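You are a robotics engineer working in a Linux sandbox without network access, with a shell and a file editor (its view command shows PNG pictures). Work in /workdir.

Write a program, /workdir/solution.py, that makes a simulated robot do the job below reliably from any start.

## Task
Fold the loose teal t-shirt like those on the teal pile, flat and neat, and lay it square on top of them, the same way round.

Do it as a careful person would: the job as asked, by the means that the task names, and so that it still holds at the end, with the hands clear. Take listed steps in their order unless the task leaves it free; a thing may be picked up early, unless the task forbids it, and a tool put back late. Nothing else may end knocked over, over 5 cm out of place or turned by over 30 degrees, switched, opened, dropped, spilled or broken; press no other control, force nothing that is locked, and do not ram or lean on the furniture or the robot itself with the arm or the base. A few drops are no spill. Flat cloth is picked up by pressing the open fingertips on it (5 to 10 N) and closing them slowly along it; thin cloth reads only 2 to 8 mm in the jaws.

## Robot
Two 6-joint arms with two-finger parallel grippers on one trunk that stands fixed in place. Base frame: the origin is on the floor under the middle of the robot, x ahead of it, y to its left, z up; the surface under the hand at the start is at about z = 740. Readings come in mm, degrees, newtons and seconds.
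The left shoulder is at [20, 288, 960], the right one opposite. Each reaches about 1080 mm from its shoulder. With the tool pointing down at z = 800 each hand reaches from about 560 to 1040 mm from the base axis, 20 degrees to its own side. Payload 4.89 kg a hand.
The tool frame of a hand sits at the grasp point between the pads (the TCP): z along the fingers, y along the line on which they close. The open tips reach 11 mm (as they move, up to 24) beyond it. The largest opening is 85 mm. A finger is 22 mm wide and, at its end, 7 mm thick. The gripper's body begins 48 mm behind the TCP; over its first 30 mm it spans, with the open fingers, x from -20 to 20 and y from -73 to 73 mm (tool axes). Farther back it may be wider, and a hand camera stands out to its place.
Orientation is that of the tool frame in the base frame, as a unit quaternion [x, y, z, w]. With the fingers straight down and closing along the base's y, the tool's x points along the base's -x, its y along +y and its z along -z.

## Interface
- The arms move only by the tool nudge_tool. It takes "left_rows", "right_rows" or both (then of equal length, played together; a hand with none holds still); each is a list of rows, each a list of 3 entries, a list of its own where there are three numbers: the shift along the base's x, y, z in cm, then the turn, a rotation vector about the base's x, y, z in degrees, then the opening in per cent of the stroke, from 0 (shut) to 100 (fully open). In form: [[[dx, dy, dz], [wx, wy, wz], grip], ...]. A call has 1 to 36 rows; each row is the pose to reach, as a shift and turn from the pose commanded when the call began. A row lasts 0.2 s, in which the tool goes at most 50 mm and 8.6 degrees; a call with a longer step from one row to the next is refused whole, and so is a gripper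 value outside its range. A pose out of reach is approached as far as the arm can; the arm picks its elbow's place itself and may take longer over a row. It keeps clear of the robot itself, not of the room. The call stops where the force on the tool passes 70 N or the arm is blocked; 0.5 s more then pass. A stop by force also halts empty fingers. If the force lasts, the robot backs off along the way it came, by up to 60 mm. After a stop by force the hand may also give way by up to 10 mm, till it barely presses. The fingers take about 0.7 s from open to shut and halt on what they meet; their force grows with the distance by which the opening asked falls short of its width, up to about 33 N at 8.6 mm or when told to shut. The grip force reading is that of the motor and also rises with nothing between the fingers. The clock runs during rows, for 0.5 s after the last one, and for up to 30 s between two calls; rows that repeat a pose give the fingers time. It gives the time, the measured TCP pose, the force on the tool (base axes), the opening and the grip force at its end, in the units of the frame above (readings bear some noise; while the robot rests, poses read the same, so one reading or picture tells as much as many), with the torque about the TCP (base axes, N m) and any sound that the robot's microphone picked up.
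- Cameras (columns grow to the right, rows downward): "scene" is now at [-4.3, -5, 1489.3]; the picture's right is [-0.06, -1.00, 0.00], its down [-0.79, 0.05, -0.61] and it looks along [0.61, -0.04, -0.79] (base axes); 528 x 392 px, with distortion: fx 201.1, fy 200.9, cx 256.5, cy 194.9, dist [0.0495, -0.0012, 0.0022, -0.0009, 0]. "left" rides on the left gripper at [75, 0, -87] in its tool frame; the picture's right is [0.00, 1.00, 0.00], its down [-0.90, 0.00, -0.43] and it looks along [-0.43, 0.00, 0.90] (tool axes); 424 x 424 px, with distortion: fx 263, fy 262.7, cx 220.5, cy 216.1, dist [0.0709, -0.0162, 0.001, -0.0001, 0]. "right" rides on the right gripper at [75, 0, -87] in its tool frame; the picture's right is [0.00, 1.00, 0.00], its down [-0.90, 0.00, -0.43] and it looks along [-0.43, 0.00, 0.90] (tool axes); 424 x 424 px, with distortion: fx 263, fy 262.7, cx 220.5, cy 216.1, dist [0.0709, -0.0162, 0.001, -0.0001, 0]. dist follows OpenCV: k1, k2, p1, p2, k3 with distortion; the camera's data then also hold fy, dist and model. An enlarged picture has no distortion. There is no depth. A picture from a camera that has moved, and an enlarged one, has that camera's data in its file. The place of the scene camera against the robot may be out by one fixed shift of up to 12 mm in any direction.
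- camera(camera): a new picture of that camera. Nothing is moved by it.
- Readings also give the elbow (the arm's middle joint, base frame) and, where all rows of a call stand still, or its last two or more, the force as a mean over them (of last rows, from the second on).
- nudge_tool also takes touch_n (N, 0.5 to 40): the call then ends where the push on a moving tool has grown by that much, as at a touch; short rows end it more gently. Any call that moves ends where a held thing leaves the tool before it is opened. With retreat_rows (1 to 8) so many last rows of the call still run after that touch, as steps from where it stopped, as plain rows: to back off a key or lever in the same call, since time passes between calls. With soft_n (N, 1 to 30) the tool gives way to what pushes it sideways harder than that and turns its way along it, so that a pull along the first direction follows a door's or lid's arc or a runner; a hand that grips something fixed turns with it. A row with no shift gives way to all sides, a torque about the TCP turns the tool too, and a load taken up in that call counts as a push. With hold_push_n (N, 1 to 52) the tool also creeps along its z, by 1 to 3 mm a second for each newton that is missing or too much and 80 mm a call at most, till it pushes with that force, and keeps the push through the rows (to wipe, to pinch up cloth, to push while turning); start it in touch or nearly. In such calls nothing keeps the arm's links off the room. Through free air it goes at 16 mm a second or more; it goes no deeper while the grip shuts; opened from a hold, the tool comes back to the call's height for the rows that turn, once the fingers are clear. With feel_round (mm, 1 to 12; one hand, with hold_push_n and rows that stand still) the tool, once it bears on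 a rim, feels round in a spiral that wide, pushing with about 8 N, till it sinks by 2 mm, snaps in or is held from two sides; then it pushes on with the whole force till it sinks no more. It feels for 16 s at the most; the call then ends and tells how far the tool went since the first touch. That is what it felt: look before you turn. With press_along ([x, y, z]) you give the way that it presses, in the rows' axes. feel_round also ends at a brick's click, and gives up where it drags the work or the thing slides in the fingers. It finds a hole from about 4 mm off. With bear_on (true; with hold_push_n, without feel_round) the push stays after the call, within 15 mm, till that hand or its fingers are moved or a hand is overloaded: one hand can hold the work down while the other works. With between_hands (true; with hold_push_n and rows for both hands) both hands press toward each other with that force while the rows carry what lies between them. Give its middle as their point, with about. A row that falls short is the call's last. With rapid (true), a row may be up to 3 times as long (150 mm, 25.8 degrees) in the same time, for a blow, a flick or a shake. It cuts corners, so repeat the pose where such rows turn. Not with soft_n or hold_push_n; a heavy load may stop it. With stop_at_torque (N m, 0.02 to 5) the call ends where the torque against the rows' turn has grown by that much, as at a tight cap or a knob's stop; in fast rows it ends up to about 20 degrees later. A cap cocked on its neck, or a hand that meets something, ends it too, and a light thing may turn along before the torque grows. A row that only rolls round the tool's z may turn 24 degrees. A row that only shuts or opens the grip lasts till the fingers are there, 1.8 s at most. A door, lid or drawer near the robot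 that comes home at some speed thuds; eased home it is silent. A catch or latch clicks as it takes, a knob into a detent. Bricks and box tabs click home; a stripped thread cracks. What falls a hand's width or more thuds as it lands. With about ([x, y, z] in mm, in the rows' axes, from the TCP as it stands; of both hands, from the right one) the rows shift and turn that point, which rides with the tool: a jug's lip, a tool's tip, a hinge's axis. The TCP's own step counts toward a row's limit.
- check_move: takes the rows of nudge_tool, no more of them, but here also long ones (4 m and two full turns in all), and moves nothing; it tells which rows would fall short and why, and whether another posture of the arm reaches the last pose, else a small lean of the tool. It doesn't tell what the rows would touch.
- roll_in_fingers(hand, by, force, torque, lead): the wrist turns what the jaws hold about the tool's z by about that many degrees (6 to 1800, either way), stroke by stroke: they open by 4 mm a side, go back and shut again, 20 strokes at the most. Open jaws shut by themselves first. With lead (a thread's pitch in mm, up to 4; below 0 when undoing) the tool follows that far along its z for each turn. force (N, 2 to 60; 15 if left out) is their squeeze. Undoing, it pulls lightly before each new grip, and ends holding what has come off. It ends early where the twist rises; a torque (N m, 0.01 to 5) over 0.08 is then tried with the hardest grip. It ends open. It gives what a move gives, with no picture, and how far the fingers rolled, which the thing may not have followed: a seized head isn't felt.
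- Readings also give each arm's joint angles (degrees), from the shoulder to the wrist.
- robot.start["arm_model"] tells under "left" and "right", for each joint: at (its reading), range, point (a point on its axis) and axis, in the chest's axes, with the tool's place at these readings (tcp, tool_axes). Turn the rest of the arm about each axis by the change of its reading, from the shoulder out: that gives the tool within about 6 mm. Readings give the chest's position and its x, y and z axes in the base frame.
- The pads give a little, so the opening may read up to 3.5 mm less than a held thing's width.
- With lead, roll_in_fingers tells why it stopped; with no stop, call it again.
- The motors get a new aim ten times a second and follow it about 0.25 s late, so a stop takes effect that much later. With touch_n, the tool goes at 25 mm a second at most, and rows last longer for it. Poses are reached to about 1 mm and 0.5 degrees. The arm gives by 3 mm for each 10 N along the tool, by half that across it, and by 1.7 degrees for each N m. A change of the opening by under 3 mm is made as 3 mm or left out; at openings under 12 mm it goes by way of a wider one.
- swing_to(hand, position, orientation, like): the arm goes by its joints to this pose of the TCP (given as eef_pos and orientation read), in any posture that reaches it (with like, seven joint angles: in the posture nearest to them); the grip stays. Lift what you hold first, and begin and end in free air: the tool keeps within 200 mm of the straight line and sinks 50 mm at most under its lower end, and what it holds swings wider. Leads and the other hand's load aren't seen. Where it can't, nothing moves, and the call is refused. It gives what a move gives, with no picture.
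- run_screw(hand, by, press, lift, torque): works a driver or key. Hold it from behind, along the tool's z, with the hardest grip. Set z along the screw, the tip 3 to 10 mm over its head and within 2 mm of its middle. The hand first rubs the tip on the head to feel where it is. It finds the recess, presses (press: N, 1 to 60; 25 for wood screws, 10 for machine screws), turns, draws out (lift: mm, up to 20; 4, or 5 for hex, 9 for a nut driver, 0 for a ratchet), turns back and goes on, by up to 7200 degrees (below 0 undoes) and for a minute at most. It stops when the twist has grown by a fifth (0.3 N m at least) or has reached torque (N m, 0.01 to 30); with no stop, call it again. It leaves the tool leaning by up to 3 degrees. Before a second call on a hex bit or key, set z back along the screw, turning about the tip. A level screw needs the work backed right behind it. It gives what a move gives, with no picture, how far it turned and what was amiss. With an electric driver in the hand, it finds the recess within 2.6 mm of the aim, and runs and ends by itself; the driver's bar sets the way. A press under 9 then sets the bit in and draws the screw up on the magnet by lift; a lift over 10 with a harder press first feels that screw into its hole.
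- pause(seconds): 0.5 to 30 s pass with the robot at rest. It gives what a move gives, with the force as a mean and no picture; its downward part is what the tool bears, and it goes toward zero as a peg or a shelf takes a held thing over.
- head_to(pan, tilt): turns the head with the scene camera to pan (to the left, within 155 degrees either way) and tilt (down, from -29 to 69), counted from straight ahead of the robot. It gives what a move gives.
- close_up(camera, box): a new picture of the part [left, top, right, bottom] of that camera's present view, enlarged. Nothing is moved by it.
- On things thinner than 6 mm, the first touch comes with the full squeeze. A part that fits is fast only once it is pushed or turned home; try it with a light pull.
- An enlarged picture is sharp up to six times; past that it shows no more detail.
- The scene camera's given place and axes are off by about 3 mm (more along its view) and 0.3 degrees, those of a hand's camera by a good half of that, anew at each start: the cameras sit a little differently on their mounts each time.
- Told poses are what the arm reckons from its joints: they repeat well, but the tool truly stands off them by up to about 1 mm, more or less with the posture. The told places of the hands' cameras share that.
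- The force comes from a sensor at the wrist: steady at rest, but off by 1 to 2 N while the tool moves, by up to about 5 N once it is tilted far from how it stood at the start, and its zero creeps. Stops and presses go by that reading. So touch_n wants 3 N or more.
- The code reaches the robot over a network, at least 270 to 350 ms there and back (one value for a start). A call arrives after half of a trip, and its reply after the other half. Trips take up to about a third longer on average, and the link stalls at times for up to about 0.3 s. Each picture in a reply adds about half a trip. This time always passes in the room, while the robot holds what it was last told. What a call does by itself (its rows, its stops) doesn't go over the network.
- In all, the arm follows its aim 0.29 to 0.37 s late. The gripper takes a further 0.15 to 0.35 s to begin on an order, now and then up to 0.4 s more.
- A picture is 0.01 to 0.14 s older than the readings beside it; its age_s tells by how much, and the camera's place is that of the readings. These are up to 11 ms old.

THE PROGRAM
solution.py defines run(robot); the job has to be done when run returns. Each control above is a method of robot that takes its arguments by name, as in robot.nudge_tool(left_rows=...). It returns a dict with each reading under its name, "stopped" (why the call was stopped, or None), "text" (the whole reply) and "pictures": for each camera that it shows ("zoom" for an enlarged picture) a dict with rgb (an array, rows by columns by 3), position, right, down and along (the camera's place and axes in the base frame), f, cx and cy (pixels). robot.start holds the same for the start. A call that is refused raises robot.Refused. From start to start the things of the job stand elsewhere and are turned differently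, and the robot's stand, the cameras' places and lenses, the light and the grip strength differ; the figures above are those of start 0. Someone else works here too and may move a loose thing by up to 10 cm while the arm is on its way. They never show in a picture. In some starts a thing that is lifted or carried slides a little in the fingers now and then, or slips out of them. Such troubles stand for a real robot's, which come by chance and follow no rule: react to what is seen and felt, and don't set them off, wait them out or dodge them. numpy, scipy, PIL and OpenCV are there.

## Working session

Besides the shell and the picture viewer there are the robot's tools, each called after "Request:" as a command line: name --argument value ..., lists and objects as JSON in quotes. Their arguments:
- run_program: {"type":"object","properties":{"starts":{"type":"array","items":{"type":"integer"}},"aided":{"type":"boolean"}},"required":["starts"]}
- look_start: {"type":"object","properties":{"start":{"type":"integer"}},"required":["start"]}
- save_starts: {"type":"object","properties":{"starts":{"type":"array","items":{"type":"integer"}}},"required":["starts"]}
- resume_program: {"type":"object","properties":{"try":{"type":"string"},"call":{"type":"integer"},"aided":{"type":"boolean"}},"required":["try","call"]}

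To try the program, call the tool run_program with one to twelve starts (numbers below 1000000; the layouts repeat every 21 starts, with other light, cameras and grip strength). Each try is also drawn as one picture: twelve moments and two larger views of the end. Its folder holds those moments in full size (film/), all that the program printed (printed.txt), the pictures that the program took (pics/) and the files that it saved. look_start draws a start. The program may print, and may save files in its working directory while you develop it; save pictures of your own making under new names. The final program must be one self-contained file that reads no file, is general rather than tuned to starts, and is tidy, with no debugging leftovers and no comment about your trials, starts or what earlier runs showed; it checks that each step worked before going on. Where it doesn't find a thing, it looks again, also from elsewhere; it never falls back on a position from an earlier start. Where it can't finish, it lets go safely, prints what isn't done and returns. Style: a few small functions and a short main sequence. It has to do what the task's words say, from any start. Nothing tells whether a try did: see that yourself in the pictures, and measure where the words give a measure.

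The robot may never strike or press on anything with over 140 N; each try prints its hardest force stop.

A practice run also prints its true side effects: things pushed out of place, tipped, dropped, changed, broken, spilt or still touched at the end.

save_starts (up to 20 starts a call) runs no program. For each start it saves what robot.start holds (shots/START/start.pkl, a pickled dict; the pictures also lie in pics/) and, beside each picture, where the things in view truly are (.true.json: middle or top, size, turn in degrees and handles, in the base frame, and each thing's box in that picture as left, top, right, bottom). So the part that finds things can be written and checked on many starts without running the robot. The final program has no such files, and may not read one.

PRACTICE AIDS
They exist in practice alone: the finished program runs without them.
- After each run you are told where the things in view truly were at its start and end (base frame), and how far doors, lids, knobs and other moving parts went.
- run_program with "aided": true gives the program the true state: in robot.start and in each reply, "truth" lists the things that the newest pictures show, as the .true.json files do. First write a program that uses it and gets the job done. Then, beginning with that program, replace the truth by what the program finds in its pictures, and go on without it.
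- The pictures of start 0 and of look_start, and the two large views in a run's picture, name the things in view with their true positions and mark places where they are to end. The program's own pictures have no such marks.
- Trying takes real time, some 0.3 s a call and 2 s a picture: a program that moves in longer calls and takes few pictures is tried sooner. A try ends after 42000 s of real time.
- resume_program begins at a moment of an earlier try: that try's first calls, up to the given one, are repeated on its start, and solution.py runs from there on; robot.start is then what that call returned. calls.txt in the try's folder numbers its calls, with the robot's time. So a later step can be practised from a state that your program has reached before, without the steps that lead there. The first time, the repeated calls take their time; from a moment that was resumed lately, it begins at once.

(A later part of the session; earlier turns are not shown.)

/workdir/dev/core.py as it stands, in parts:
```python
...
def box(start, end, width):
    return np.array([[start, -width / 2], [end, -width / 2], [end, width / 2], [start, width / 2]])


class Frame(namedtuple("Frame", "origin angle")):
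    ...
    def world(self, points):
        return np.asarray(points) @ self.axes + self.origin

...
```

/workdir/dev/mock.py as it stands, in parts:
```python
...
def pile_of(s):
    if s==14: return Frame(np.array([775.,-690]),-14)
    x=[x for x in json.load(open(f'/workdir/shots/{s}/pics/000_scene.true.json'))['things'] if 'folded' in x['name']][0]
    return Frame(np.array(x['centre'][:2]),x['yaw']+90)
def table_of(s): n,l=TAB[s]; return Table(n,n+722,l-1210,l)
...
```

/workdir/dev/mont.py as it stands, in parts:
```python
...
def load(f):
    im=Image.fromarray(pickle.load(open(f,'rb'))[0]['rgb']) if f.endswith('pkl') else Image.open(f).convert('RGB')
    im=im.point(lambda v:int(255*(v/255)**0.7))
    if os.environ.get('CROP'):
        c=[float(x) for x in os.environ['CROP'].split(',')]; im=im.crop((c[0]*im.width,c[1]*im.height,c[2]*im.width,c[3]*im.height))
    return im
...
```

```bash
cd /workdir; cut -c1-260 runs/006_start1/log.txt; ls runs/006_start1 runs; cat dev/mock.py
```

```text
[0 0s 0] table (-30.008926, Table(near=380, far=1090, right=-940, left=270))
[1 2s 5]   . l[575, -16, 1230, 10, -9, 0] w85.1 F[0.3, -0.2, 0.3] r[684, -601, 1230, 0, 0, 0] w85.1 F[0.2, 0.1, -0.4]
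[3 2s 9] pile Frame([ 631. -601.],-9.8) Frame([ 652. -605.],-9.2) 0.68
[5 8s 21]   . l[483, -248, 1001, -1, 6, 0] w85.1 F[0.2, -0.1, -0.2] r[431, -399, 1151, 6, 0, 0] w85.1 F[0.1, 0.4, 0.1]
[6 8s 24] tip [ 508.7 -258.8] [ 512.7 -265.1]
[7 12s 107]   . l[516, -265, 764, 0, 0, 5] w50.1 F[-0.1, -0.2, 0.2] r[431, -399, 1151, 6, 0, 0] w85.1 F[-0.1, 0.4, 0.0]
[8 14s 191]   . l[517, -265, 764, 0, 0, 5] w4.5 F[-0.9, 1.0, 6.3] r[431, -399, 1151, 6, 0, 0] w85.1 F[0.1, 0.3, 0.1]
[9 22s 597]   . l[600, 0, 1720, 80, -42, -27] w3.9 F[0.8, 2.0, 0.7] r[625, -240, 963, 21, 65, 71] w85.1 F[1.3, -1.3, 0.0]
[12 26s 739]   . l[600, 0, 1720, 80, -42, -27] w3.9 F[0.4, 1.9, 0.8] r[560, -180, 1040, 49, 57, 50] w85.1 F[0.2, -0.9, -0.6]
[13 26s 752] lowest [ 643.8  -80.9 1040.7] [ 646.   -49.2 1046.8]
[13 26s 752]     T {'centre': [629, -16, 1334], 'corners': [[551, -3, 1271], [591, -106, 1075], [710, -54, 1071], [700, 82, 1242]], 'top_z': 1752.0, 'own_corners': [[621, -10, 1716], [601, 59, 1348], [633, -91, 1005], [676, 76, 1229]], 'lies_open': 0.07, 'neck
[14 28s 841]   . l[600, 0, 1720, 80, -42, -27] w3.9 F[0.7, 1.8, 0.6] r[647, -47, 1047, 48, 58, 50] w85.1 F[-0.2, -0.5, -0.5]
[15 32s 997]   . l[600, 0, 1720, 80, -42, -27] w3.9 F[0.8, 2.2, 0.1] r[647, -48, 1047, 48, 57, 50] w2.5 F[-0.2, -0.6, -0.6]
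[16 32s 1013] took
[16 32s 1013]     T {'centre': [642, -10, 1334], 'corners': [[556, 0, 1270], [618, -88, 1037], [729, -53, 1072], [689, 101, 1245]], 'top_z': 1752.0, 'own_corners': [[622, -10, 1715], [599, 59, 1348], [639, -58, 1004], [669, 87, 1230]], 'lies_open': 0.07, 'neck
[16 32s 1013] span 675.98
[17 36s 1224]   . l[800, 312, 1370, 25, -23, -50] w3.9 F[0.3, -0.4, 0.2] r[800, -349, 1369, 25, 23, 50] w2.5 F[-0.1, 1.0, -1.2]
[18 36s 1238] diagonal [  0  30  95 155 220 420 450 445 430 420 415 395 370 355 290 250 120] 1677.25 136.25 308.75
[18 36s 1238]     T {'centre': [810, -47, 1191], 'corners': [[797, 316, 1359], [759, -385, 1370], [827, -358, 1332], [829, 303, 1352]], 'top_z': 1412.0, 'own_corners': [[808, 307, 1349], [793, 33, 1046], [773, -375, 1349], [818, 81, 887]], 'lies_open': 0.15, '
[19 40s 1430]   . l[420, 282, 930, 0, 0, -50] w3.9 F[-0.2, -0.4, -0.4] r[420, -288, 900, 0, 0, 50] w2.5 F[0.1, 0.0, 0.3]
[20 42s 1573]   . l[420, 282, 930, 0, 0, -50] w3.9 F[-0.3, -0.6, -0.2] r[420, -288, 901, 0, 0, 50] w85.1 F[0.1, 0.4, 0.3]
[21 46s 1781]   . l[420, 283, 930, 0, 0, -50] w3.9 F[-0.2, -0.4, -0.7] r[650, -17, 1100, 4, 0, 0] w85.1 F[-0.4, 1.0, -0.2]
[22 46s 1795] cuff [  24.9 -202.4] Frame([ 654. -264.],128.0)
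[22 46s 1795]     T {'centre': [528, -27, 759], 'corners': [[362, -308, 719], [605, -312, 742], [823, 111, 750], [413, 290, 923]], 'top_z': 930.0, 'own_corners': [[418, 286, 907], [610, 56, 741], [362, -308, 719], [822, 84, 741]], 'lies_open': 0.53, 'neck': [6
[23 49s 1989]   . l[420, 283, 930, 0, 0, -50] w3.9 F[-0.3, -0.5, -0.2] r[732, -132, 766, 0, 0, -52] w40.0 F[0.0, 0.2, 0.8]
[24 51s 2115]   . l[420, 283, 930, 0, 0, -50] w3.9 F[-0.5, -0.5, -0.3] r[733, -132, 766, 0, 0, -52] w3.1 F[0.5, 1.8, 7.8]
[25 56s 2355]   . l[697, 235, 1361, 12, 0, -90] w3.9 F[-0.5, -0.2, -0.5] r[697, -324, 1294, 0, 0, -90] w3.1 F[0.1, 0.6, -0.4]
[26 61s 2563]   . l[697, 327, 1361, 12, 0, -90] w3.9 F[-0.3, -2.8, -0.1] r[697, -324, 1294, 0, 0, -90] w3.1 F[0.0, 2.2, 0.0]
[27 61s 2578] hanging 646.90
[27 61s 2578]     T {'centre': [696, -35, 1120], 'corners': [[698, 337, 1354], [683, -364, 1069], [693, -373, 1225], [698, 337, 1354]], 'top_z': 1362.0, 'own_corners': [[703, 330, 1339], [690, 316, 934], [683, -204, 791], [715, -177, 1109]], 'lies_open': 0.09,
[28 65s 2678]   . l[951, 323, 1351, 48, 0, -90] w3.9 F[0.3, -0.5, 0.7] r[950, -324, 1288, 42, 0, -90] w3.1 F[-1.0, 2.9, -0.4]
[29 70s 2959]   . l[453, 323, 775, 25, 0, -90] w3.9 F[0.1, -0.1, 0.6] r[398, -324, 775, 13, 0, -90] w3.1 F[0.1, 1.6, 0.4]
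[29 70s 2959] laid Frame([ 541. -380.],90.0)
[29 70s 2959]     T {'centre': [579, -51, 746], 'corners': [[406, -351, 743], [887, -244, 741], [781, 296, 742], [424, 318, 753]], 'top_z': 780.0, 'own_corners': [[464, 327, 754], [770, 292, 742], [887, -244, 741], [581, -196, 747]], 'lies_open': 0.75, 'neck':
[30 73s 3063]   . l[453, 323, 775, 25, 0, -90] w28.0 F[0.1, 0.4, 0.7] r[398, -324, 775, 13, 0, -90] w28.0 F[-0.2, 0.7, -0.1]
[31 77s 3131]   . l[551, 180, 1199, 1, 0, 0] w85.1 F[-0.7, -0.5, -0.4] r[552, -241, 1199, 1, 0, 0] w85.1 F[-0.2, 0.4, -0.1]
[33 77s 3135] one side Frame([ 519. -395.],87.2) 0.00 [0. 0.]
[33 77s 3135]     T {'centre': [576, -52, 744], 'corners': [[412, 315, 742], [401, -345, 751], [886, -244, 741], [781, 294, 742]], 'top_z': 770.0, 'own_corners': [[474, 314, 746], [770, 290, 742], [886, -244, 741], [581, -197, 747]], 'lies_open': 0.78, 'neck':
[33 77s 3135] pinch {'right': array([ 873.5, -223.8,  764. ,    0. ,    0. ,   87.2,   40. ]), 'left': array([760.8, 279.3, 764. ,   0. ,   0. ,  87.2,  40. ])}
[34 82s 3168]   . l[761, 280, 766, 0, 0, 87] w39.5 F[-0.6, -0.7, 0.7] r[874, -223, 766, 0, 0, 87] w40.0 F[0.0, 0.6, 1.6]
[35 88s 3516]   . l[761, 279, 766, 0, 0, 87] w3.6 F[-1.4, -0.1, 6.8] r[874, -223, 766, 0, 0, 87] w3.6 F[-1.8, -0.1, 7.7]
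[36 93s 3816]   . l[642, 286, 777, 40, -2, 87] w3.6 F[0.6, 0.5, 1.5] r[480, -204, 777, 40, -2, 87] w3.1 F[-0.2, 1.5, 0.8]
[37 93s 3832] flap
[37 93s 3832]     T {'centre': [539, -48, 747], 'corners': [[404, -338, 756], [666, -351, 750], [697, 302, 743], [415, 313, 742]], 'top_z': 771.0, 'own_corners': [[477, 313, 746], [659, 284, 758], [492, -224, 764], [578, -186, 754]], 'lies_open': 0.56, 'neck':
[38 95s 3926]   . l[643, 286, 777, 40, -2, 87] w28.3 F[0.5, 0.8, 1.5] r[480, -204, 776, 40, -2, 87] w28.3 F[-0.2, 1.8, 1.0]
[39 99s 3987]   . l[496, 164, 1200, 1, 0, 0] w85.1 F[-0.1, -0.3, 0.0] r[475, -255, 1201, 1, 0, 0] w84.8 F[-0.2, 0.3, -0.5]
[41 99s 3991] both sides Frame([ 528. -392.],87.8) [0.6 5.1]
[41 99s 3991]     T {'centre': [539, -48, 747], 'corners': [[404, -338, 756], [666, -351, 749], [698, 302, 743], [415, 313, 742]], 'top_z': 770.0, 'own_corners': [[477, 313, 746], [638, 290, 756], [483, -219, 762], [580, -186, 754]], 'lies_open': 0.56, 'neck':
[41 99s 3991] state
[41 99s 3991] pinch {'right': array([671.4, 282.1, 766.2,  12. ,  -0.5,  -2.2,  50. ]), 'left': array([429.5, 291.2, 764.4,   0. ,  -0. ,  -2.2,  50. ])}
[42 105s 4048]   . l[430, 292, 766, 0, 0, -2] w49.3 F[-1.3, -0.6, 3.5] r[672, 282, 767, 12, -1, -2] w50.1 F[-0.5, 0.8, 1.2]
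[43 109s 4239]   . l[430, 292, 769, 0, 0, -2] w4.5 F[-0.4, 1.0, 7.9] r[673, 282, 770, 12, -1, -2] w4.5 F[-0.5, -1.7, 7.5]
[44 115s 4560]   . l[406, -330, 786, -15, 3, -2] w4.5 F[-0.4, -0.9, 0.1] r[653, -339, 784, 2, 40, -2] w3.9 F[0.3, -1.1, 0.7]
[45 115s 4579] flap
[45 115s 4579]     T {'centre': [532, -185, 752], 'corners': [[373, -330, 760], [665, -343, 745], [680, -48, 761], [395, -42, 749]], 'top_z': 797.0, 'own_corners': [[452, -322, 791], [619, -333, 791], [477, -213, 751], [582, -179, 753]], 'lies_open': 0.27, 'ne
[46 117s 4661]   . l[406, -330, 786, -15, 3, -2] w28.3 F[-1.1, -1.3, -1.0] r[653, -339, 784, 2, 40, -2] w28.0 F[0.7, -1.3, 0.5]
[47 120s 4760]   . l[488, -130, 1149, 2, 0, 0] w84.8 F[-0.5, -0.5, -0.4] r[602, -605, 1150, 2, 0, 0] w84.8 F[0.5, 0.2, -0.2]
[49 120s 4764] pile Frame([ 630. -601.],-9.8) Frame([ 649. -605.],-9.0) 0.88
[49 120s 4764] packet 329.71
[49 120s 4764]     T {'centre': [532, -185, 752], 'corners': [[379, -319, 775], [668, -361, 767], [681, -47, 759], [395, -42, 749]], 'top_z': 807.0, 'own_corners': [[468, -361, 756], [614, -370, 743], [477, -212, 752], [582, -179, 753]], 'lies_open': 0.28, 'ne
[49 120s 4764] pinch {'right': array([672. , -67.1, 765.4,   0. ,  -0. ,  -2.2,  55. ]), 'left': array([405.5, -57. , 765.4,   0. ,  -0. ,  -2.2,  55. ])}
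[50 126s 4879]   . l[405, -58, 768, 0, 0, -2] w54.3 F[-0.4, -1.6, 3.4] r[672, -67, 768, 0, 0, -2] w56.8 F[0.5, 0.3, 2.6]
[51 130s 5110]   . l[406, -58, 771, 0, 0, -2] w7.3 F[0.2, -1.3, 7.9] r[672, -67, 771, 0, 0, -2] w9.2 F[0.1, -0.7, 7.8]
[52 133s 5400]   . l[405, -57, 1185, 0, 0, -2] w6.7 F[-0.4, -0.5, -0.5] r[671, -67, 1184, 0, 0, -2] w8.7 F[-0.2, 0.6, -1.0]
[53 133s 5447] lifted
[53 133s 5447]     T {'centre': [537, -65, 1039], 'corners': [[378, -86, 912], [639, -139, 898], [681, -57, 1152], [376, -44, 849]], 'top_z': 1197.0, 'own_corners': [[378, -46, 836], [645, -79, 879], [533, -60, 978], [519, -45, 974]], 'lies_open': 0.07, 'neck'
[53 133s 5447] stack Frame([ 649. -605.],-9.0) [-181.   133.1] 266.28 36.00
[54 140s 6023]   . l[845, -266, 1184, 55, -46, -63] w6.4 F[0.6, 0.9, 1.1] r[966, -502, 1185, 30, 0, -63] w8.1 F[-0.9, 2.1, -0.2]
[55 140s 6043] over
[55 140s 6043]     T {'centre': [918, -385, 1051], 'corners': [[832, -290, 1129], [922, -523, 887], [1005, -510, 919], [929, -263, 922]], 'top_z': 1209.0, 'own_corners': [[895, -263, 865], [968, -494, 872], [933, -387, 964], [910, -351, 1000]], 'lies_open': 0.
[56 145s 6340]   . l[521, -429, 830, 3, -18, -63] w6.4 F[-0.6, 0.1, 0.3] r[643, -666, 829, 0, 0, -63] w8.1 F[0.8, 0.2, 0.6]
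[57 145s 6356] down
[57 145s 6356]     T {'centre': [675, -508, 785], 'corners': [[503, -424, 790], [647, -678, 799], [874, -603, 794], [727, -277, 758]], 'top_z': 842.0, 'own_corners': [[734, -287, 765], [859, -580, 776], [761, -488, 790], [715, -442, 754]], 'lies_open': 0.26, '
[58 149s 6537]   . l[491, -445, 819, 3, -18, -99] w6.4 F[0.1, -0.2, 1.1] r[449, -707, 820, 0, 0, -99] w8.1 F[2.3, 1.0, 2.2]
[59 149s 6550] swung
[59 149s 6550]     T {'centre': [578, -583, 792], 'corners': [[446, -719, 789], [686, -768, 792], [773, -403, 753], [488, -426, 797]], 'top_z': 837.0, 'own_corners': [[773, -403, 753], [697, -740, 792], [654, -611, 790], [660, -541, 785]], 'lies_open': 0.27, '
[60 152s 6641]   . l[491, -445, 819, 3, -18, -99] w28.3 F[-0.5, -0.4, 0.6] r[448, -708, 819, 0, 0, -99] w28.0 F[0.1, 0.5, 0.7]
[61 158s 6714]   . l[550, 250, 1120, 3, 0, 0] w82.9 F[-0.4, -0.6, -0.4] r[600, -606, 1120, 3, 0, 0] w85.1 F[-0.4, -0.1, -0.2]
[64 158s 6720] stacked
[64 158s 6720]     T {'centre': [575, -581, 787], 'corners': [[410, -704, 764], [686, -768, 792], [773, -402, 754], [452, -430, 770]], 'top_z': 814.0, 'own_corners': [[773, -402, 754], [698, -739, 792], [655, -610, 787], [660, -540, 785]], 'lies_open': 0.3, 'n
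[64 158s 6720] END ok
runs:
002_start0
003_start0
004_start21
004_start42
004_start63
004_start84
005_start0
005_start1
005_start105
005_start11
005_start126
005_start14
005_start17
005_start18
005_start2
005_start6
005_start8
005_start9
006_start0
006_start1
006_start14
006_start18
006_start23
006_start25
006_start30
006_start38
006_start43
006_start48
006_start50
006_start54

runs/006_start1:
calls.txt
film
film.png
log.txt
pics
printed.txt
s002_left.pkl
s003_right.pkl
s006_left.pkl
s010_scene.pkl
s011_right.pkl
s013_right.pkl
s016_right.pkl
s018_scene.pkl
s022_right.pkl
s027_scene.pkl
s032_left.pkl
s033_right.pkl
s037_scene.pkl
s040_left.pkl
s041_right.pkl
s045_scene.pkl
s048_left.pkl
s049_right.pkl
s053_scene.pkl
s055_scene.pkl
s057_scene.pkl
s059_scene.pkl
s062_left.pkl
s063_right.pkl
s064_scene.pkl
solution.py
state.pkl
v006_tip.png
v022_cuff.png
v033_one_side.png
v041_both_sides.png
v049_packet.png
v064_stacked.png
"""kinematic mock with crude synthetic pictures; the scene is chosen by the calling function"""
import inspect as insp, sys, os, pickle, json, numpy as np, cv2
import core, devrun
from core import *
TAB={0:(185,450),1:(380,270),2:(280,565),3:(290,520),4:(232,462),5:(236,472),6:(195,515),7:(228,420),8:(470,475),9:(485,360),10:(335,305),11:(183,382),12:(232,412),13:(425,522),14:(432,225),15:(230,530),16:(432,503),17:(280,160),18:(230,612),19:(280,573)}
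def pile_of(s):
    if s==14: return Frame(np.array([775.,-690]),-14)
    x=[x for x in json.load(open(f'/workdir/shots/{s}/pics/000_scene.true.json'))['things'] if 'folded' in x['name']][0]
    return Frame(np.array(x['centre'][:2]),x['yaw']+90)
def table_of(s): n,l=TAB[s]; return Table(n,n+722,l-1210,l)
class Mock:
    class Refused(Exception): pass
    def __init__(m,s,face):
        m.start=pickle.load(open(f'/workdir/shots/{s}/start.pkl','rb')); m.r={k:v for k,v in m.start.items() if k!='pictures'}
        m.pile=pile_of(s); m.face=face; m.r['text']='clock'
        t=json.load(open(f'/workdir/shots/{s}/pics/000_scene.true.json'))['things'][0]; m.centre=np.array(t['centre'][:2]); m.h1=np.array(t['own_corners'][0][:2])
        m.heap=np.array(json.load(open(f'/workdir/shots/{s}/pics/000_scene.true.json'))['things'][0]['corners'])[:,:2]
    def head_to(m,**k): m.r['clock']+=2; return dict(m.r)
    def pause(m,seconds): m.r['clock']+=seconds+.8; return dict(m.r)
    def nudge_tool(m,**k):
        for h in SIDE:
            rows=k.get(h+'_rows')
            if not rows: continue
            assert len(rows)<=36
            P=np.array([[0,0,0]]+[r[0] for r in rows])*10; R=Rotation.from_rotvec([[0,0,0]]+[r[1] for r in rows],degrees=True)
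            f=3 if k.get('rapid') else 1
            assert np.linalg.norm(np.diff(P,axis=0),axis=1).max()<=50*f and np.degrees((R[1:]*R[:-1].inv()).magnitude()).max()<=8.6*f,'row too long'
            m.r[h+'_eef_pos']=list(m.r[h+'_eef_pos']+P[-1]); m.r[h+'_orientation']=list((R[-1]*Rotation.from_quat(m.r[h+'_orientation'])).as_quat())
            m.r[h+'_gripper_width']=round(max(2.2,rows[-1][2]*.85),1); n=len(rows)
        m.r['clock']+=n*.2+.9
        return dict(m.r)
    def camera(m,camera):
        m.r['clock']+=.7
        p=dict(m.start['pictures'][camera])
        if camera!='scene':
            R=Rotation.from_quat(m.r[camera+'_orientation']); p['position']=m.r[camera+'_eef_pos']+R.apply([75,0,-87])
            p['right'],p['down'],p['along']=R.apply([[0,1,0],[-.902,0,-.432],[-.432,0,.902]])
        else:
            a=np.radians(36); p['right'],p['down'],p['along']=np.array([[0,-1,0],[-np.sin(a),0,-np.cos(a)],[np.cos(a),0,-np.sin(a)]])
        im=np.zeros_like(p['rgb']); im[:]=(120,88,60)
        def poly(P,z=None,c=(35,75,80)):
            P=np.array(P,float)
            if z is not None: P=np.c_[P,np.full(len(P),z)]
            P=np.vstack([np.linspace(a,b,30) for a,b in zip(P,np.roll(P,-1,0))]); P=P[(P-p['position'])@p['along']>30]
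            if len(P)>2: cv2.fillPoly(im,[np.int32(np.stack(project(p,P),-1))],c)
        def packet(fr,z):
            poly(fr.world(FOLDED),z); poly(fr.world(box(-85,30,185)),z,(220,215,190)); poly(fr.world(box(-50,20,150)),z,(200,100,40))
        packet(m.pile,PILE_Z)
        st={f.function:f.frame.f_locals for f in insp.stack()}
        pos={h:np.array(m.r[h+'_eef_pos']) for h in SIDE}
        if 'take_lowest' in st:
            t=pos[st['take_lowest']['holder']]
            for a in range(0,180,20):
                u=np.r_[unit(a),0]*70; poly([t,t+u-[0,0,700],t-[0,0,800],t-u-[0,0,700]])
        elif 'hem_hand_of' in st:
            a,b=pos[core.FIRST],pos[OTHER[core.FIRST]]
            poly([a+(b-a)*f-[0,0,d] for f,d in [(0,0),(.33,320),(.28,350),(.33,490),(.75,390),(.9,280),(1,0)]])
        elif 'take_shoulder' in st:
            L=st['take_shoulder']; sd=L['side']; c=np.array([L['x']-5,L['y']-160*sd]); f=Frame(Frame(c,128*sd).world(-CUFF*[1,-sd]),128*sd); poly(f.world(OUTLINE),744)
        elif 'look_at_strip' in st:
            poly(st['look_at_shirt']['frame'].world(np.clip(OUTLINE,[0,-140],[999,140])),745)
        elif 'look_at_shirt' in st:
            f=st['look_at_shirt']['frame']; far=np.sign(f.axes[1,0])
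            poly(f.world(np.c_[OUTLINE[:,0],far*np.maximum(OUTLINE[:,1],-140)]),745)
            if m.face: poly(f.world(box(150,220,150)),745,(200,100,40))
            m.face^=camera=='right'
        elif 'look_at_both' in st: poly(st['look_at_both']['frame'].world(box(20,362,280)),750)
        else:
            poly(m.centre+np.array([unit(a)*105 for a in range(0,360,20)]),748); u=m.h1-m.centre; poly([m.h1,m.centre+u[::-1]*[.4,-.4],m.centre-u[::-1]*[.4,-.4]],748)
        p['rgb']=im
        return {'pictures':{camera:p}}
    def extra(m,st,poly,packet): return False
if __name__=='__main__':
    for s in (map(int,sys.argv[1:]) if sys.argv[1:] else range(20)):
        for first,face,core.TUCK in (('left',0,False),('right',1,False),('right',1,True)):
            core.FIRST=first; out=f'/tmp/mock/{s}_{first}{int(core.TUCK)}'; os.makedirs(out,exist_ok=True)
            spy=devrun.hook(Mock(s,face),out,quiet=True); print(s,first[0],int(core.TUCK),end=' '); devrun.guarded(spy,core.run); print(round(spy.clock),end=' | ')
        print()
```

```bash
cd /workdir; cat dev/topv.py dev/pick.py dev/mont.py; for s in 1 14 30 38; do ls runs/006_start$s/v*; done; python3 dev/mont.py /tmp/a.png 2 900 runs/006_start{1,14,30,38}/v*both_sides.png
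```

```text
"""topv.py out z cx cy half res cols files(pkl, '+' joins)... : metric top views with a 50mm grid"""
import sys,pickle,numpy as np,cv2,core,geo
def view(fs,z,cx,cy,hx,hy,res):
    xs,ys=np.arange(cx+hx,cx-hx,-res),np.arange(cy+hy,cy-hy,-res); P=core.grid(xs,ys,z); best=np.full(P.shape[:2],1e12); im=np.zeros(P.shape,np.uint8)
    for f in fs:
        p,poses,tab,truth=pickle.load(open(f,'rb')); u,v=core.project(p,P); h,w=p['rgb'].shape[:2]
        d=((P-p['position'])**2).sum(-1); d[(u<0)|(v<0)|(u>w-1)|(v>h-1)]=2e12
        m=d<best; im[m]=cv2.remap(p['rgb'],u,v,cv2.INTER_CUBIC)[m]; best=np.minimum(best,d)
    im=np.uint8(255*(im/255)**.7)
    px=lambda x,y:(int(round((cy+hy-y)/res)),int(round((cx+hx-x)/res)))
    for x in range(0,1400,50):
        for y in range(-1100,800,50): cv2.circle(im,px(x,y),1,(255,255,255),-1)
        if x%100==0: cv2.putText(im,str(x),(2,px(x,0)[1]+4),0,.4,(255,255,0))
    for y in range(-1100,800,100): cv2.putText(im,str(y),(px(0,y)[0]-12,10),0,.4,(255,255,0))
    for t in truth or []:
        if 'loose' in t['name']:
            for c in t['own_corners']+[t['neck']]: cv2.circle(im,px(*c[:2]),3,(255,0,255),-1)
    cv2.putText(im,'/'.join(fs[0].split('/')[-2:])[:-4],(30,im.shape[0]-5),0,.45,(255,0,0))
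    return im
if __name__=='__main__':
    out=sys.argv[1]; z,cx,cy,hx,hy,res,cols=map(float,sys.argv[2:9]); cols=int(cols); ims=[]
    for f in sys.argv[9:]:
        fs=f.split('+'); c=(cx,cy)
        if cx==0: c=[t for t in pickle.load(open(fs[-1],'rb'))[3] if 'loose' in t['name']][0]['centre'][:2]
        ims.append(view(fs,z,*c,hx,hy,res))
    ims+=[ims[0]*0]*(-len(ims)%cols)
    geo.save(out,np.vstack([np.hstack(ims[i:i+cols]) for i in range(0,len(ims),cols)]))
"""pick.py run label camera offset [nth] -> picture files taken at (call of the label + offset)"""
import sys,glob,re
run,label,cam=sys.argv[1:4]; nth=[int(x) for x in sys.argv[4:]]
for d in sorted(glob.glob(f'/workdir/runs/{run}*'),key=lambda d:(d[:17],int(re.findall(r'start(\d+)',d)[0]))):
    ns=[int(m.group(1)) for m in (re.match(r'\[(\d+) \S+ \S+\] '+label,l) for l in open(d+'/log.txt')) if m]
    for i,n in enumerate(ns):
        if nth and i not in nth and i-len(ns) not in nth: continue
        fs=[f for f in sorted(glob.glob(f'{d}/s*_{cam}.pkl')) if int(f.split('/')[-1][1:4])<=n]
        if fs: print(fs[-1])
import sys,glob
from PIL import Image, ImageDraw
# usage: mont.py out cols width files...
out,cols,w=sys.argv[1],int(sys.argv[2]),int(sys.argv[3]); fs=sys.argv[4:]
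import pickle,os,numpy as np
sys.path.insert(0,'/workdir/dev')
def load(f):
    im=Image.fromarray(pickle.load(open(f,'rb'))[0]['rgb']) if f.endswith('pkl') else Image.open(f).convert('RGB')
    im=im.point(lambda v:int(255*(v/255)**0.7))
    if os.environ.get('CROP'):
        c=[float(x) for x in os.environ['CROP'].split(',')]; im=im.crop((c[0]*im.width,c[1]*im.height,c[2]*im.width,c[3]*im.height))
    return im
ims=[load(f) for f in fs]
h=max(int(w*min(i.height/i.width,0.85)) for i in ims) if len({i.size for i in ims})>1 else int(w*ims[0].height/ims[0].width)
W=Image.new('RGB',(cols*w,h*((len(fs)+cols-1)//cols)))
for k,(f,i) in enumerate(zip(fs,ims)):
    sc=min(w/i.width,h/i.height); i=i.resize((int(i.width*sc),int(i.height*sc)),Image.LANCZOS)
    p=f.split('/'); run=[x for x in p if '_start' in x]
    ImageDraw.Draw(i).text((3,3),(run[0]+' ' if run else '')+p[-1][:-4],fill=(255,0,0))
    W.paste(i,((k%cols)*w,(k//cols)*h))
W.save(out)
runs/006_start1/v006_tip.png
runs/006_start1/v022_cuff.png
runs/006_start1/v033_one_side.png
runs/006_start1/v041_both_sides.png
runs/006_start1/v049_packet.png
runs/006_start1/v064_stacked.png
runs/006_start14/v006_tip.png
runs/006_start14/v022_cuff.png
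runs/006_start14/v033_one_side.png
runs/006_start14/v041_both_sides.png
runs/006_start14/v049_packet.png
runs/006_start14/v064_stacked.png
runs/006_start30/v006_tip.png
runs/006_start30/v054_cuff.png
runs/006_start30/v065_one_side.png
runs/006_start30/v076_one_side.png
runs/006_start30/v084_both_sides.png
runs/006_start30/v092_packet.png
runs/006_start30/v107_stacked.png
runs/006_start38/v006_tip.png
runs/006_start38/v058_cuff.png
runs/006_start38/v069_one_side.png
runs/006_start38/v080_one_side.png
runs/006_start38/v088_both_sides.png
runs/006_start38/v096_packet.png
runs/006_start38/v111_stacked.png
```

View /tmp/a.png

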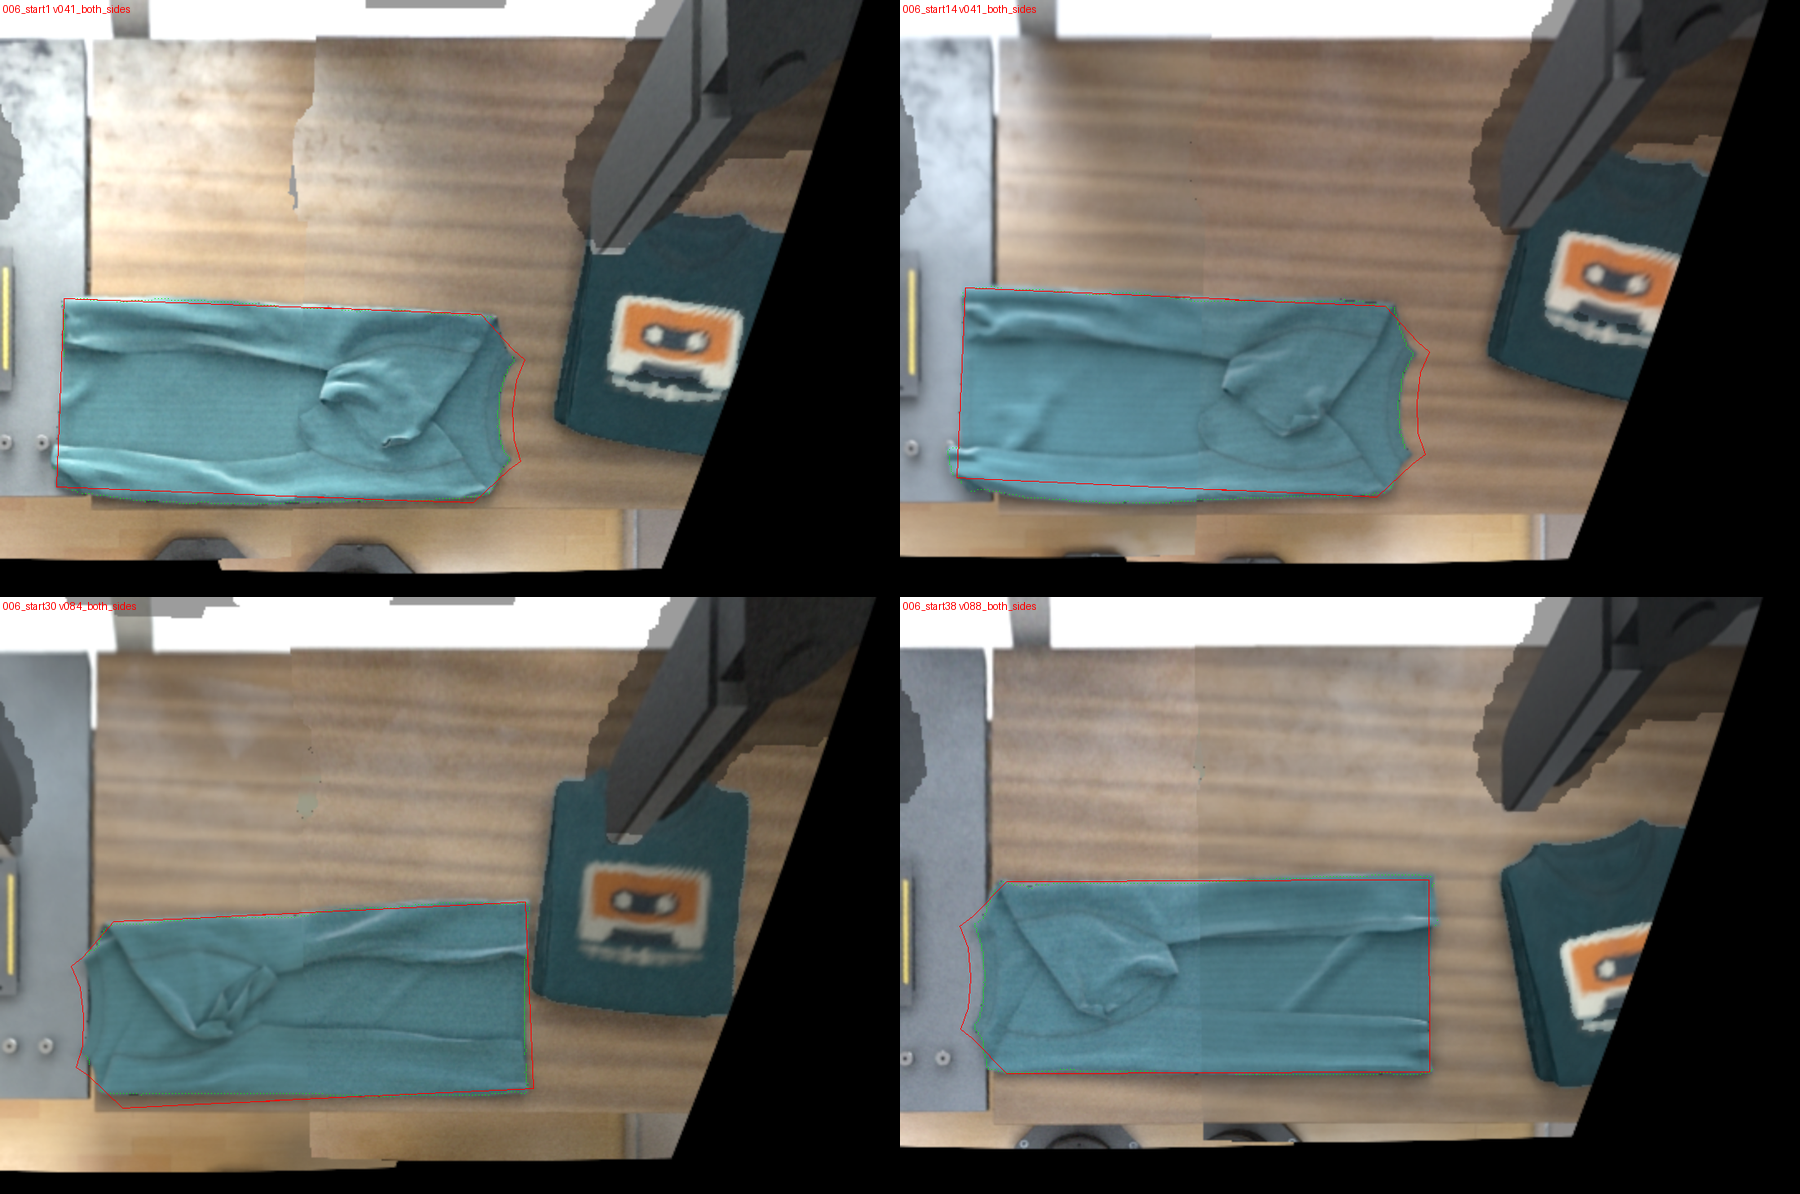

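```bash
cd /workdir/dev; python3 topv.py /tmp/a.png 750 0 0 260 280 1.2 4 ../runs/006_start1/s048_left.pkl ../runs/006_start14/s048_left.pkl ../runs/006_start30/s091_left.pkl ../runs/006_start38/s095_left.pkl;  python3 topv.py /tmp/b.png 785 0 0 260 280 1.2 4 ../runs/006_start1/s063_right.pkl ../runs/006_start14/s063_right.pkl ../runs/006_start30/s106_right.pkl ../runs/006_start38/s110_right.pkl; python3 -c "
import cv2,numpy as np
cv2.imwrite('/tmp/a.png',np.vstack([cv2.imread('/tmp/a.png'),cv2.imread('/tmp/b.png')]))"; cd ..; CROP=0.3,0.25,0.95,0.95 python3 dev/mont.py /tmp/c.png 5 380 runs/006_start1/s0{45,53,55,57,59}_scene.pkl runs/006_start14/s0{45,53,55,57,59}_scene.pkl $(ls runs/006_start30/s*scene.pkl | tail -6 | head -5) $(ls runs/006_start38/s*scene.pkl | tail -6 | head -5)
```

```text
(no output)
```

View /tmp/a.png

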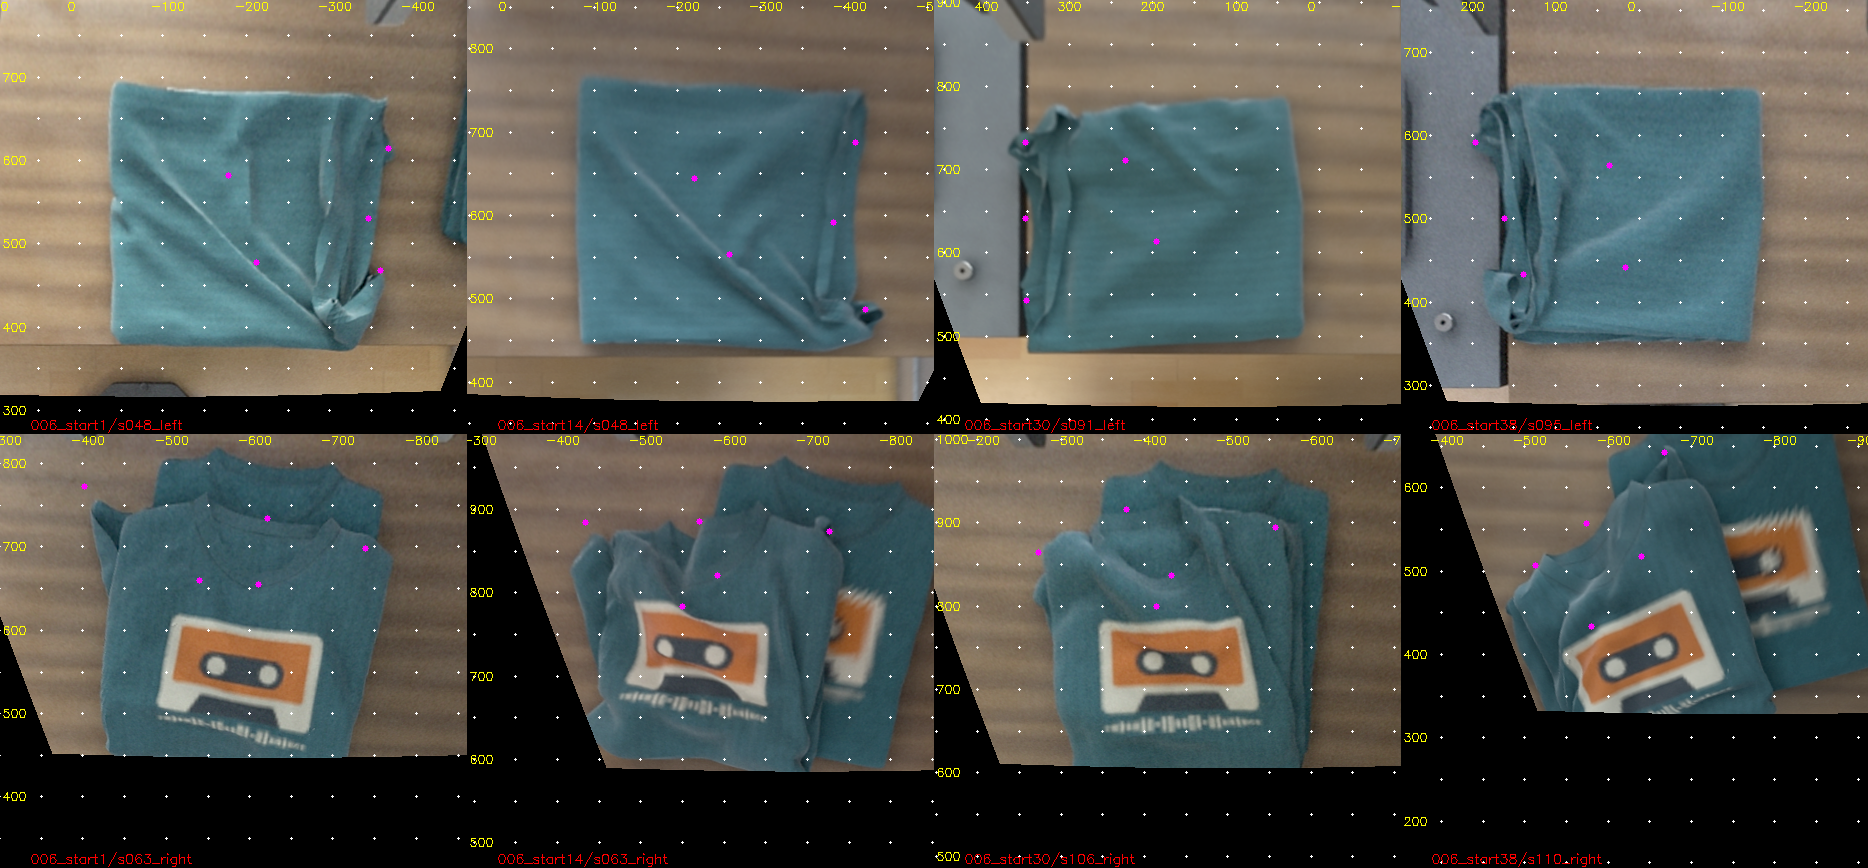

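View /tmp/c.png

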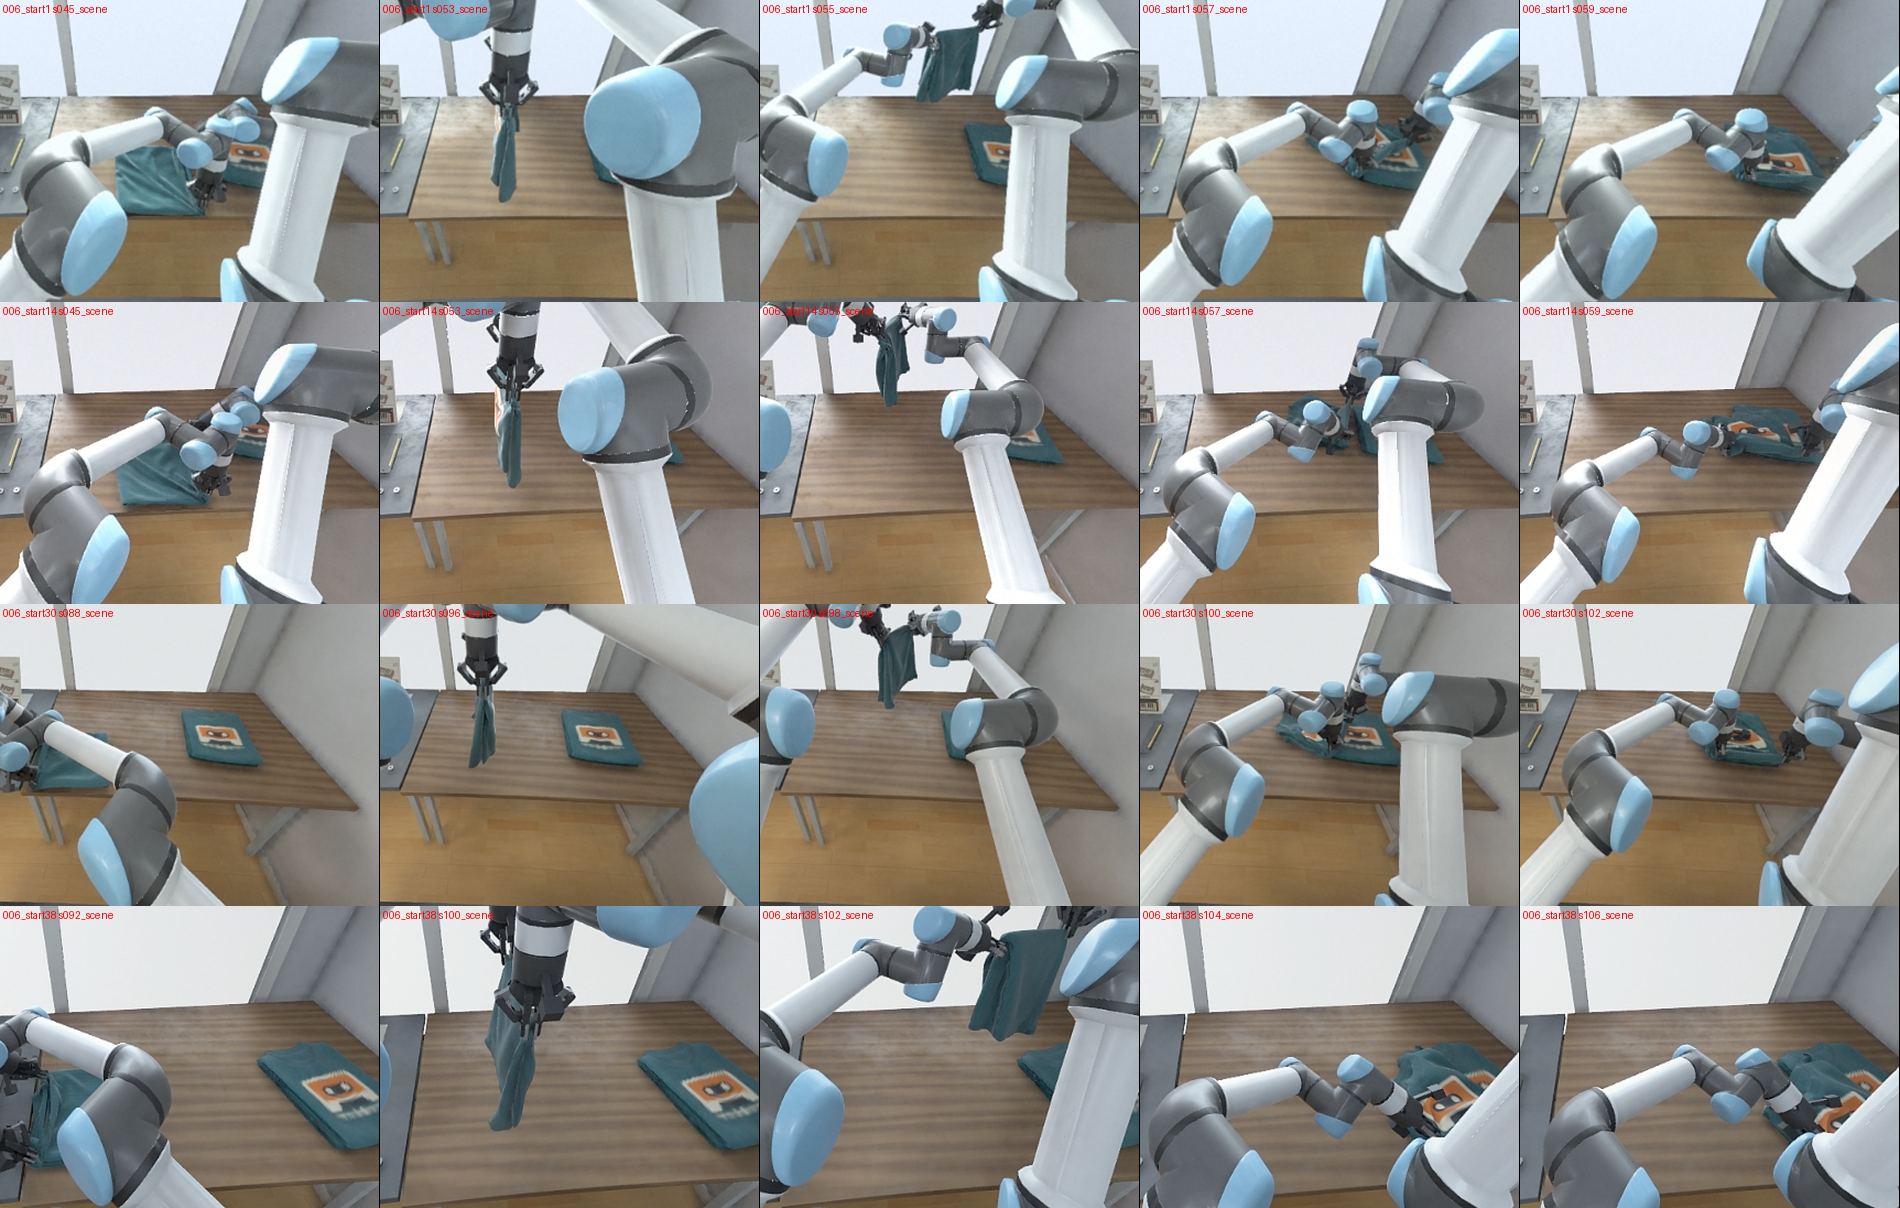

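```bash
cd /workdir/dev; python3 - <<'E'
import json,numpy as np
from mock import *
t=json.load(open('/workdir/shots/1/pics/000_scene.true.json'))
for x in t['things']: print(x['name'], {k:v for k,v in x.items() if k!='name'} if 'fold' in x['name'] or 'loose' in x['name'] else x.get('centre'))
print({k:v for k,v in t.items() if k!='things'})
for s in range(20):
    p=pile_of(s); T=table_of(s); c=p.world(box(-186,186,286))
    x=[x for x in json.load(open(f'/workdir/shots/{s}/pics/000_scene.true.json'))['things'] if 'folded' in x['name']]
    print(s,T,p.origin.round(),round(p.angle),'gap near %d far %d right %d rightmid %d'%(c[:,0].min()-T.near,T.far-c[:,0].max(),c[:,1].min()-T.right,p.world([0,-143])[1]-T.right),x and x[0].get('size'))
E
cat ../runs/006_start23/printed.txt | head
```

```text
loose teal t-shirt {'centre': [648.0, -296.0, 781.0], 'corners': [[508.0, -255.0, 752.0], [635.0, -409.0, 769.0], [789.0, -296.0, 742.0], [652.0, -176.0, 747.0]], 'top_z': 881.0, 'own_corners': [[511.0, -254.0, 742.0], [648.0, -277.0, 741.0], [563.0, -374.0, 743.0], [577.0, -218.0, 741.0]], 'lies_open': 0.13, 'neck': [788.0, -303.0, 749.0], 'box': [238, 178, 284, 224]}
folded teal t-shirt {'centre': [649.0, -605.0, 769.0], 'size': [286.0, 372.0, 20.0], 'yaw': -99.0, 'tilt': 0, 'foot_top_z': [760.0, 779.0], 'box': [284, 164, 357, 212]}
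folded teal t-shirt {'centre': [665.0, -604.0, 749.0], 'size': [286.0, 372.0, 20.0], 'yaw': -101.0, 'tilt': 0, 'foot_top_z': [736.0, 762.0], 'box': [283, 172, 353, 214]}
{'time_s': 0.0}
0 Table(near=185, far=907, right=-760, left=450) [ 542. -496.] 18 gap near 135 far 143 right 70 rightmid 127 [286.0, 372.0, 20.0]
1 Table(near=380, far=1102, right=-940, left=270) [ 649. -605.] -9 gap near 62 far 246 right 164 rightmid 193 [286.0, 372.0, 20.0]
2 Table(near=280, far=1002, right=-645, left=565) [ 541. -251.] -4 gap near 65 far 265 right 238 rightmid 251 [286.0, 372.0, 20.0]
3 Table(near=290, far=1012, right=-690, left=520) [ 609. -361.] 19 gap near 96 far 180 right 133 rightmid 193 [286.0, 372.0, 20.0]
4 Table(near=232, far=954, right=-748, left=462) [ 515. -434.] 22 gap near 56 far 212 right 111 rightmid 181 [286.0, 372.0, 20.0]
5 Table(near=236, far=958, right=-738, left=472) [ 581. -515.] -5 gap near 147 far 179 right 64 rightmid 80 [286.0, 372.0, 20.0]
6 Table(near=195, far=917, right=-695, left=515) [ 424. -448.] 7 gap near 26 far 290 right 82 rightmid 105 [286.0, 372.0, 20.0]
7 Table(near=228, far=950, right=-790, left=420) [ 520. -423.] -10 gap near 83 far 221 right 193 rightmid 226 [286.0, 372.0, 20.0]
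8 Table(near=470, far=1192, right=-735, left=475) [ 749. -502.] 15 gap near 62 far 226 right 46 rightmid 94 [286.0, 372.0, 20.0]
9 Table(near=485, far=1207, right=-850, left=360) [ 811. -473.] -5 gap near 128 far 198 right 218 rightmid 234 [286.0, 372.0, 20.0]
10 Table(near=335, far=1057, right=-905, left=305) [ 658. -656.] 8 gap near 118 far 194 right 81 rightmid 107 [286.0, 372.0, 20.0]
11 Table(near=183, far=905, right=-828, left=382) [ 561. -574.] 11 gap near 168 far 134 right 78 rightmid 113 [286.0, 372.0, 20.0]
12 Table(near=232, far=954, right=-798, left=412) [ 535. -456.] 2 gap near 112 far 228 right 192 rightmid 199 [286.0, 372.0, 20.0]
13 Table(near=425, far=1147, right=-688, left=522) [ 706. -382.] 10 gap near 72 far 232 right 132 rightmid 165 [286.0, 372.0, 20.0]
14 Table(near=432, far=1154, right=-985, left=225) [ 775. -690.] -14 gap near 127 far 163 right 111 rightmid 156 []
15 Table(near=230, far=952, right=-680, left=530) [ 600. -364.] -12 gap near 158 far 140 right 137 rightmid 176 [286.0, 372.0, 20.0]
16 Table(near=432, far=1154, right=-707, left=503) [ 706. -456.] 14 gap near 58 far 232 right 67 rightmid 112 [286.0, 372.0, 20.0]
17 Table(near=280, far=1002, right=-1050, left=160) [ 531. -759.] 12 gap near 39 far 259 right 112 rightmid 151 [286.0, 372.0, 20.0]
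18 Table(near=230, far=952, right=-598, left=612) [ 489. -365.] 6 gap near 59 far 263 right 71 rightmid 90 [286.0, 372.0, 20.0]
19 Table(near=280, far=1002, right=-637, left=573) [ 545. -379.] -3 gap near 71 far 263 right 105 rightmid 115 [286.0, 372.0, 20.0]
FAILED Trouble('a move was cut short (out of reach)')
```

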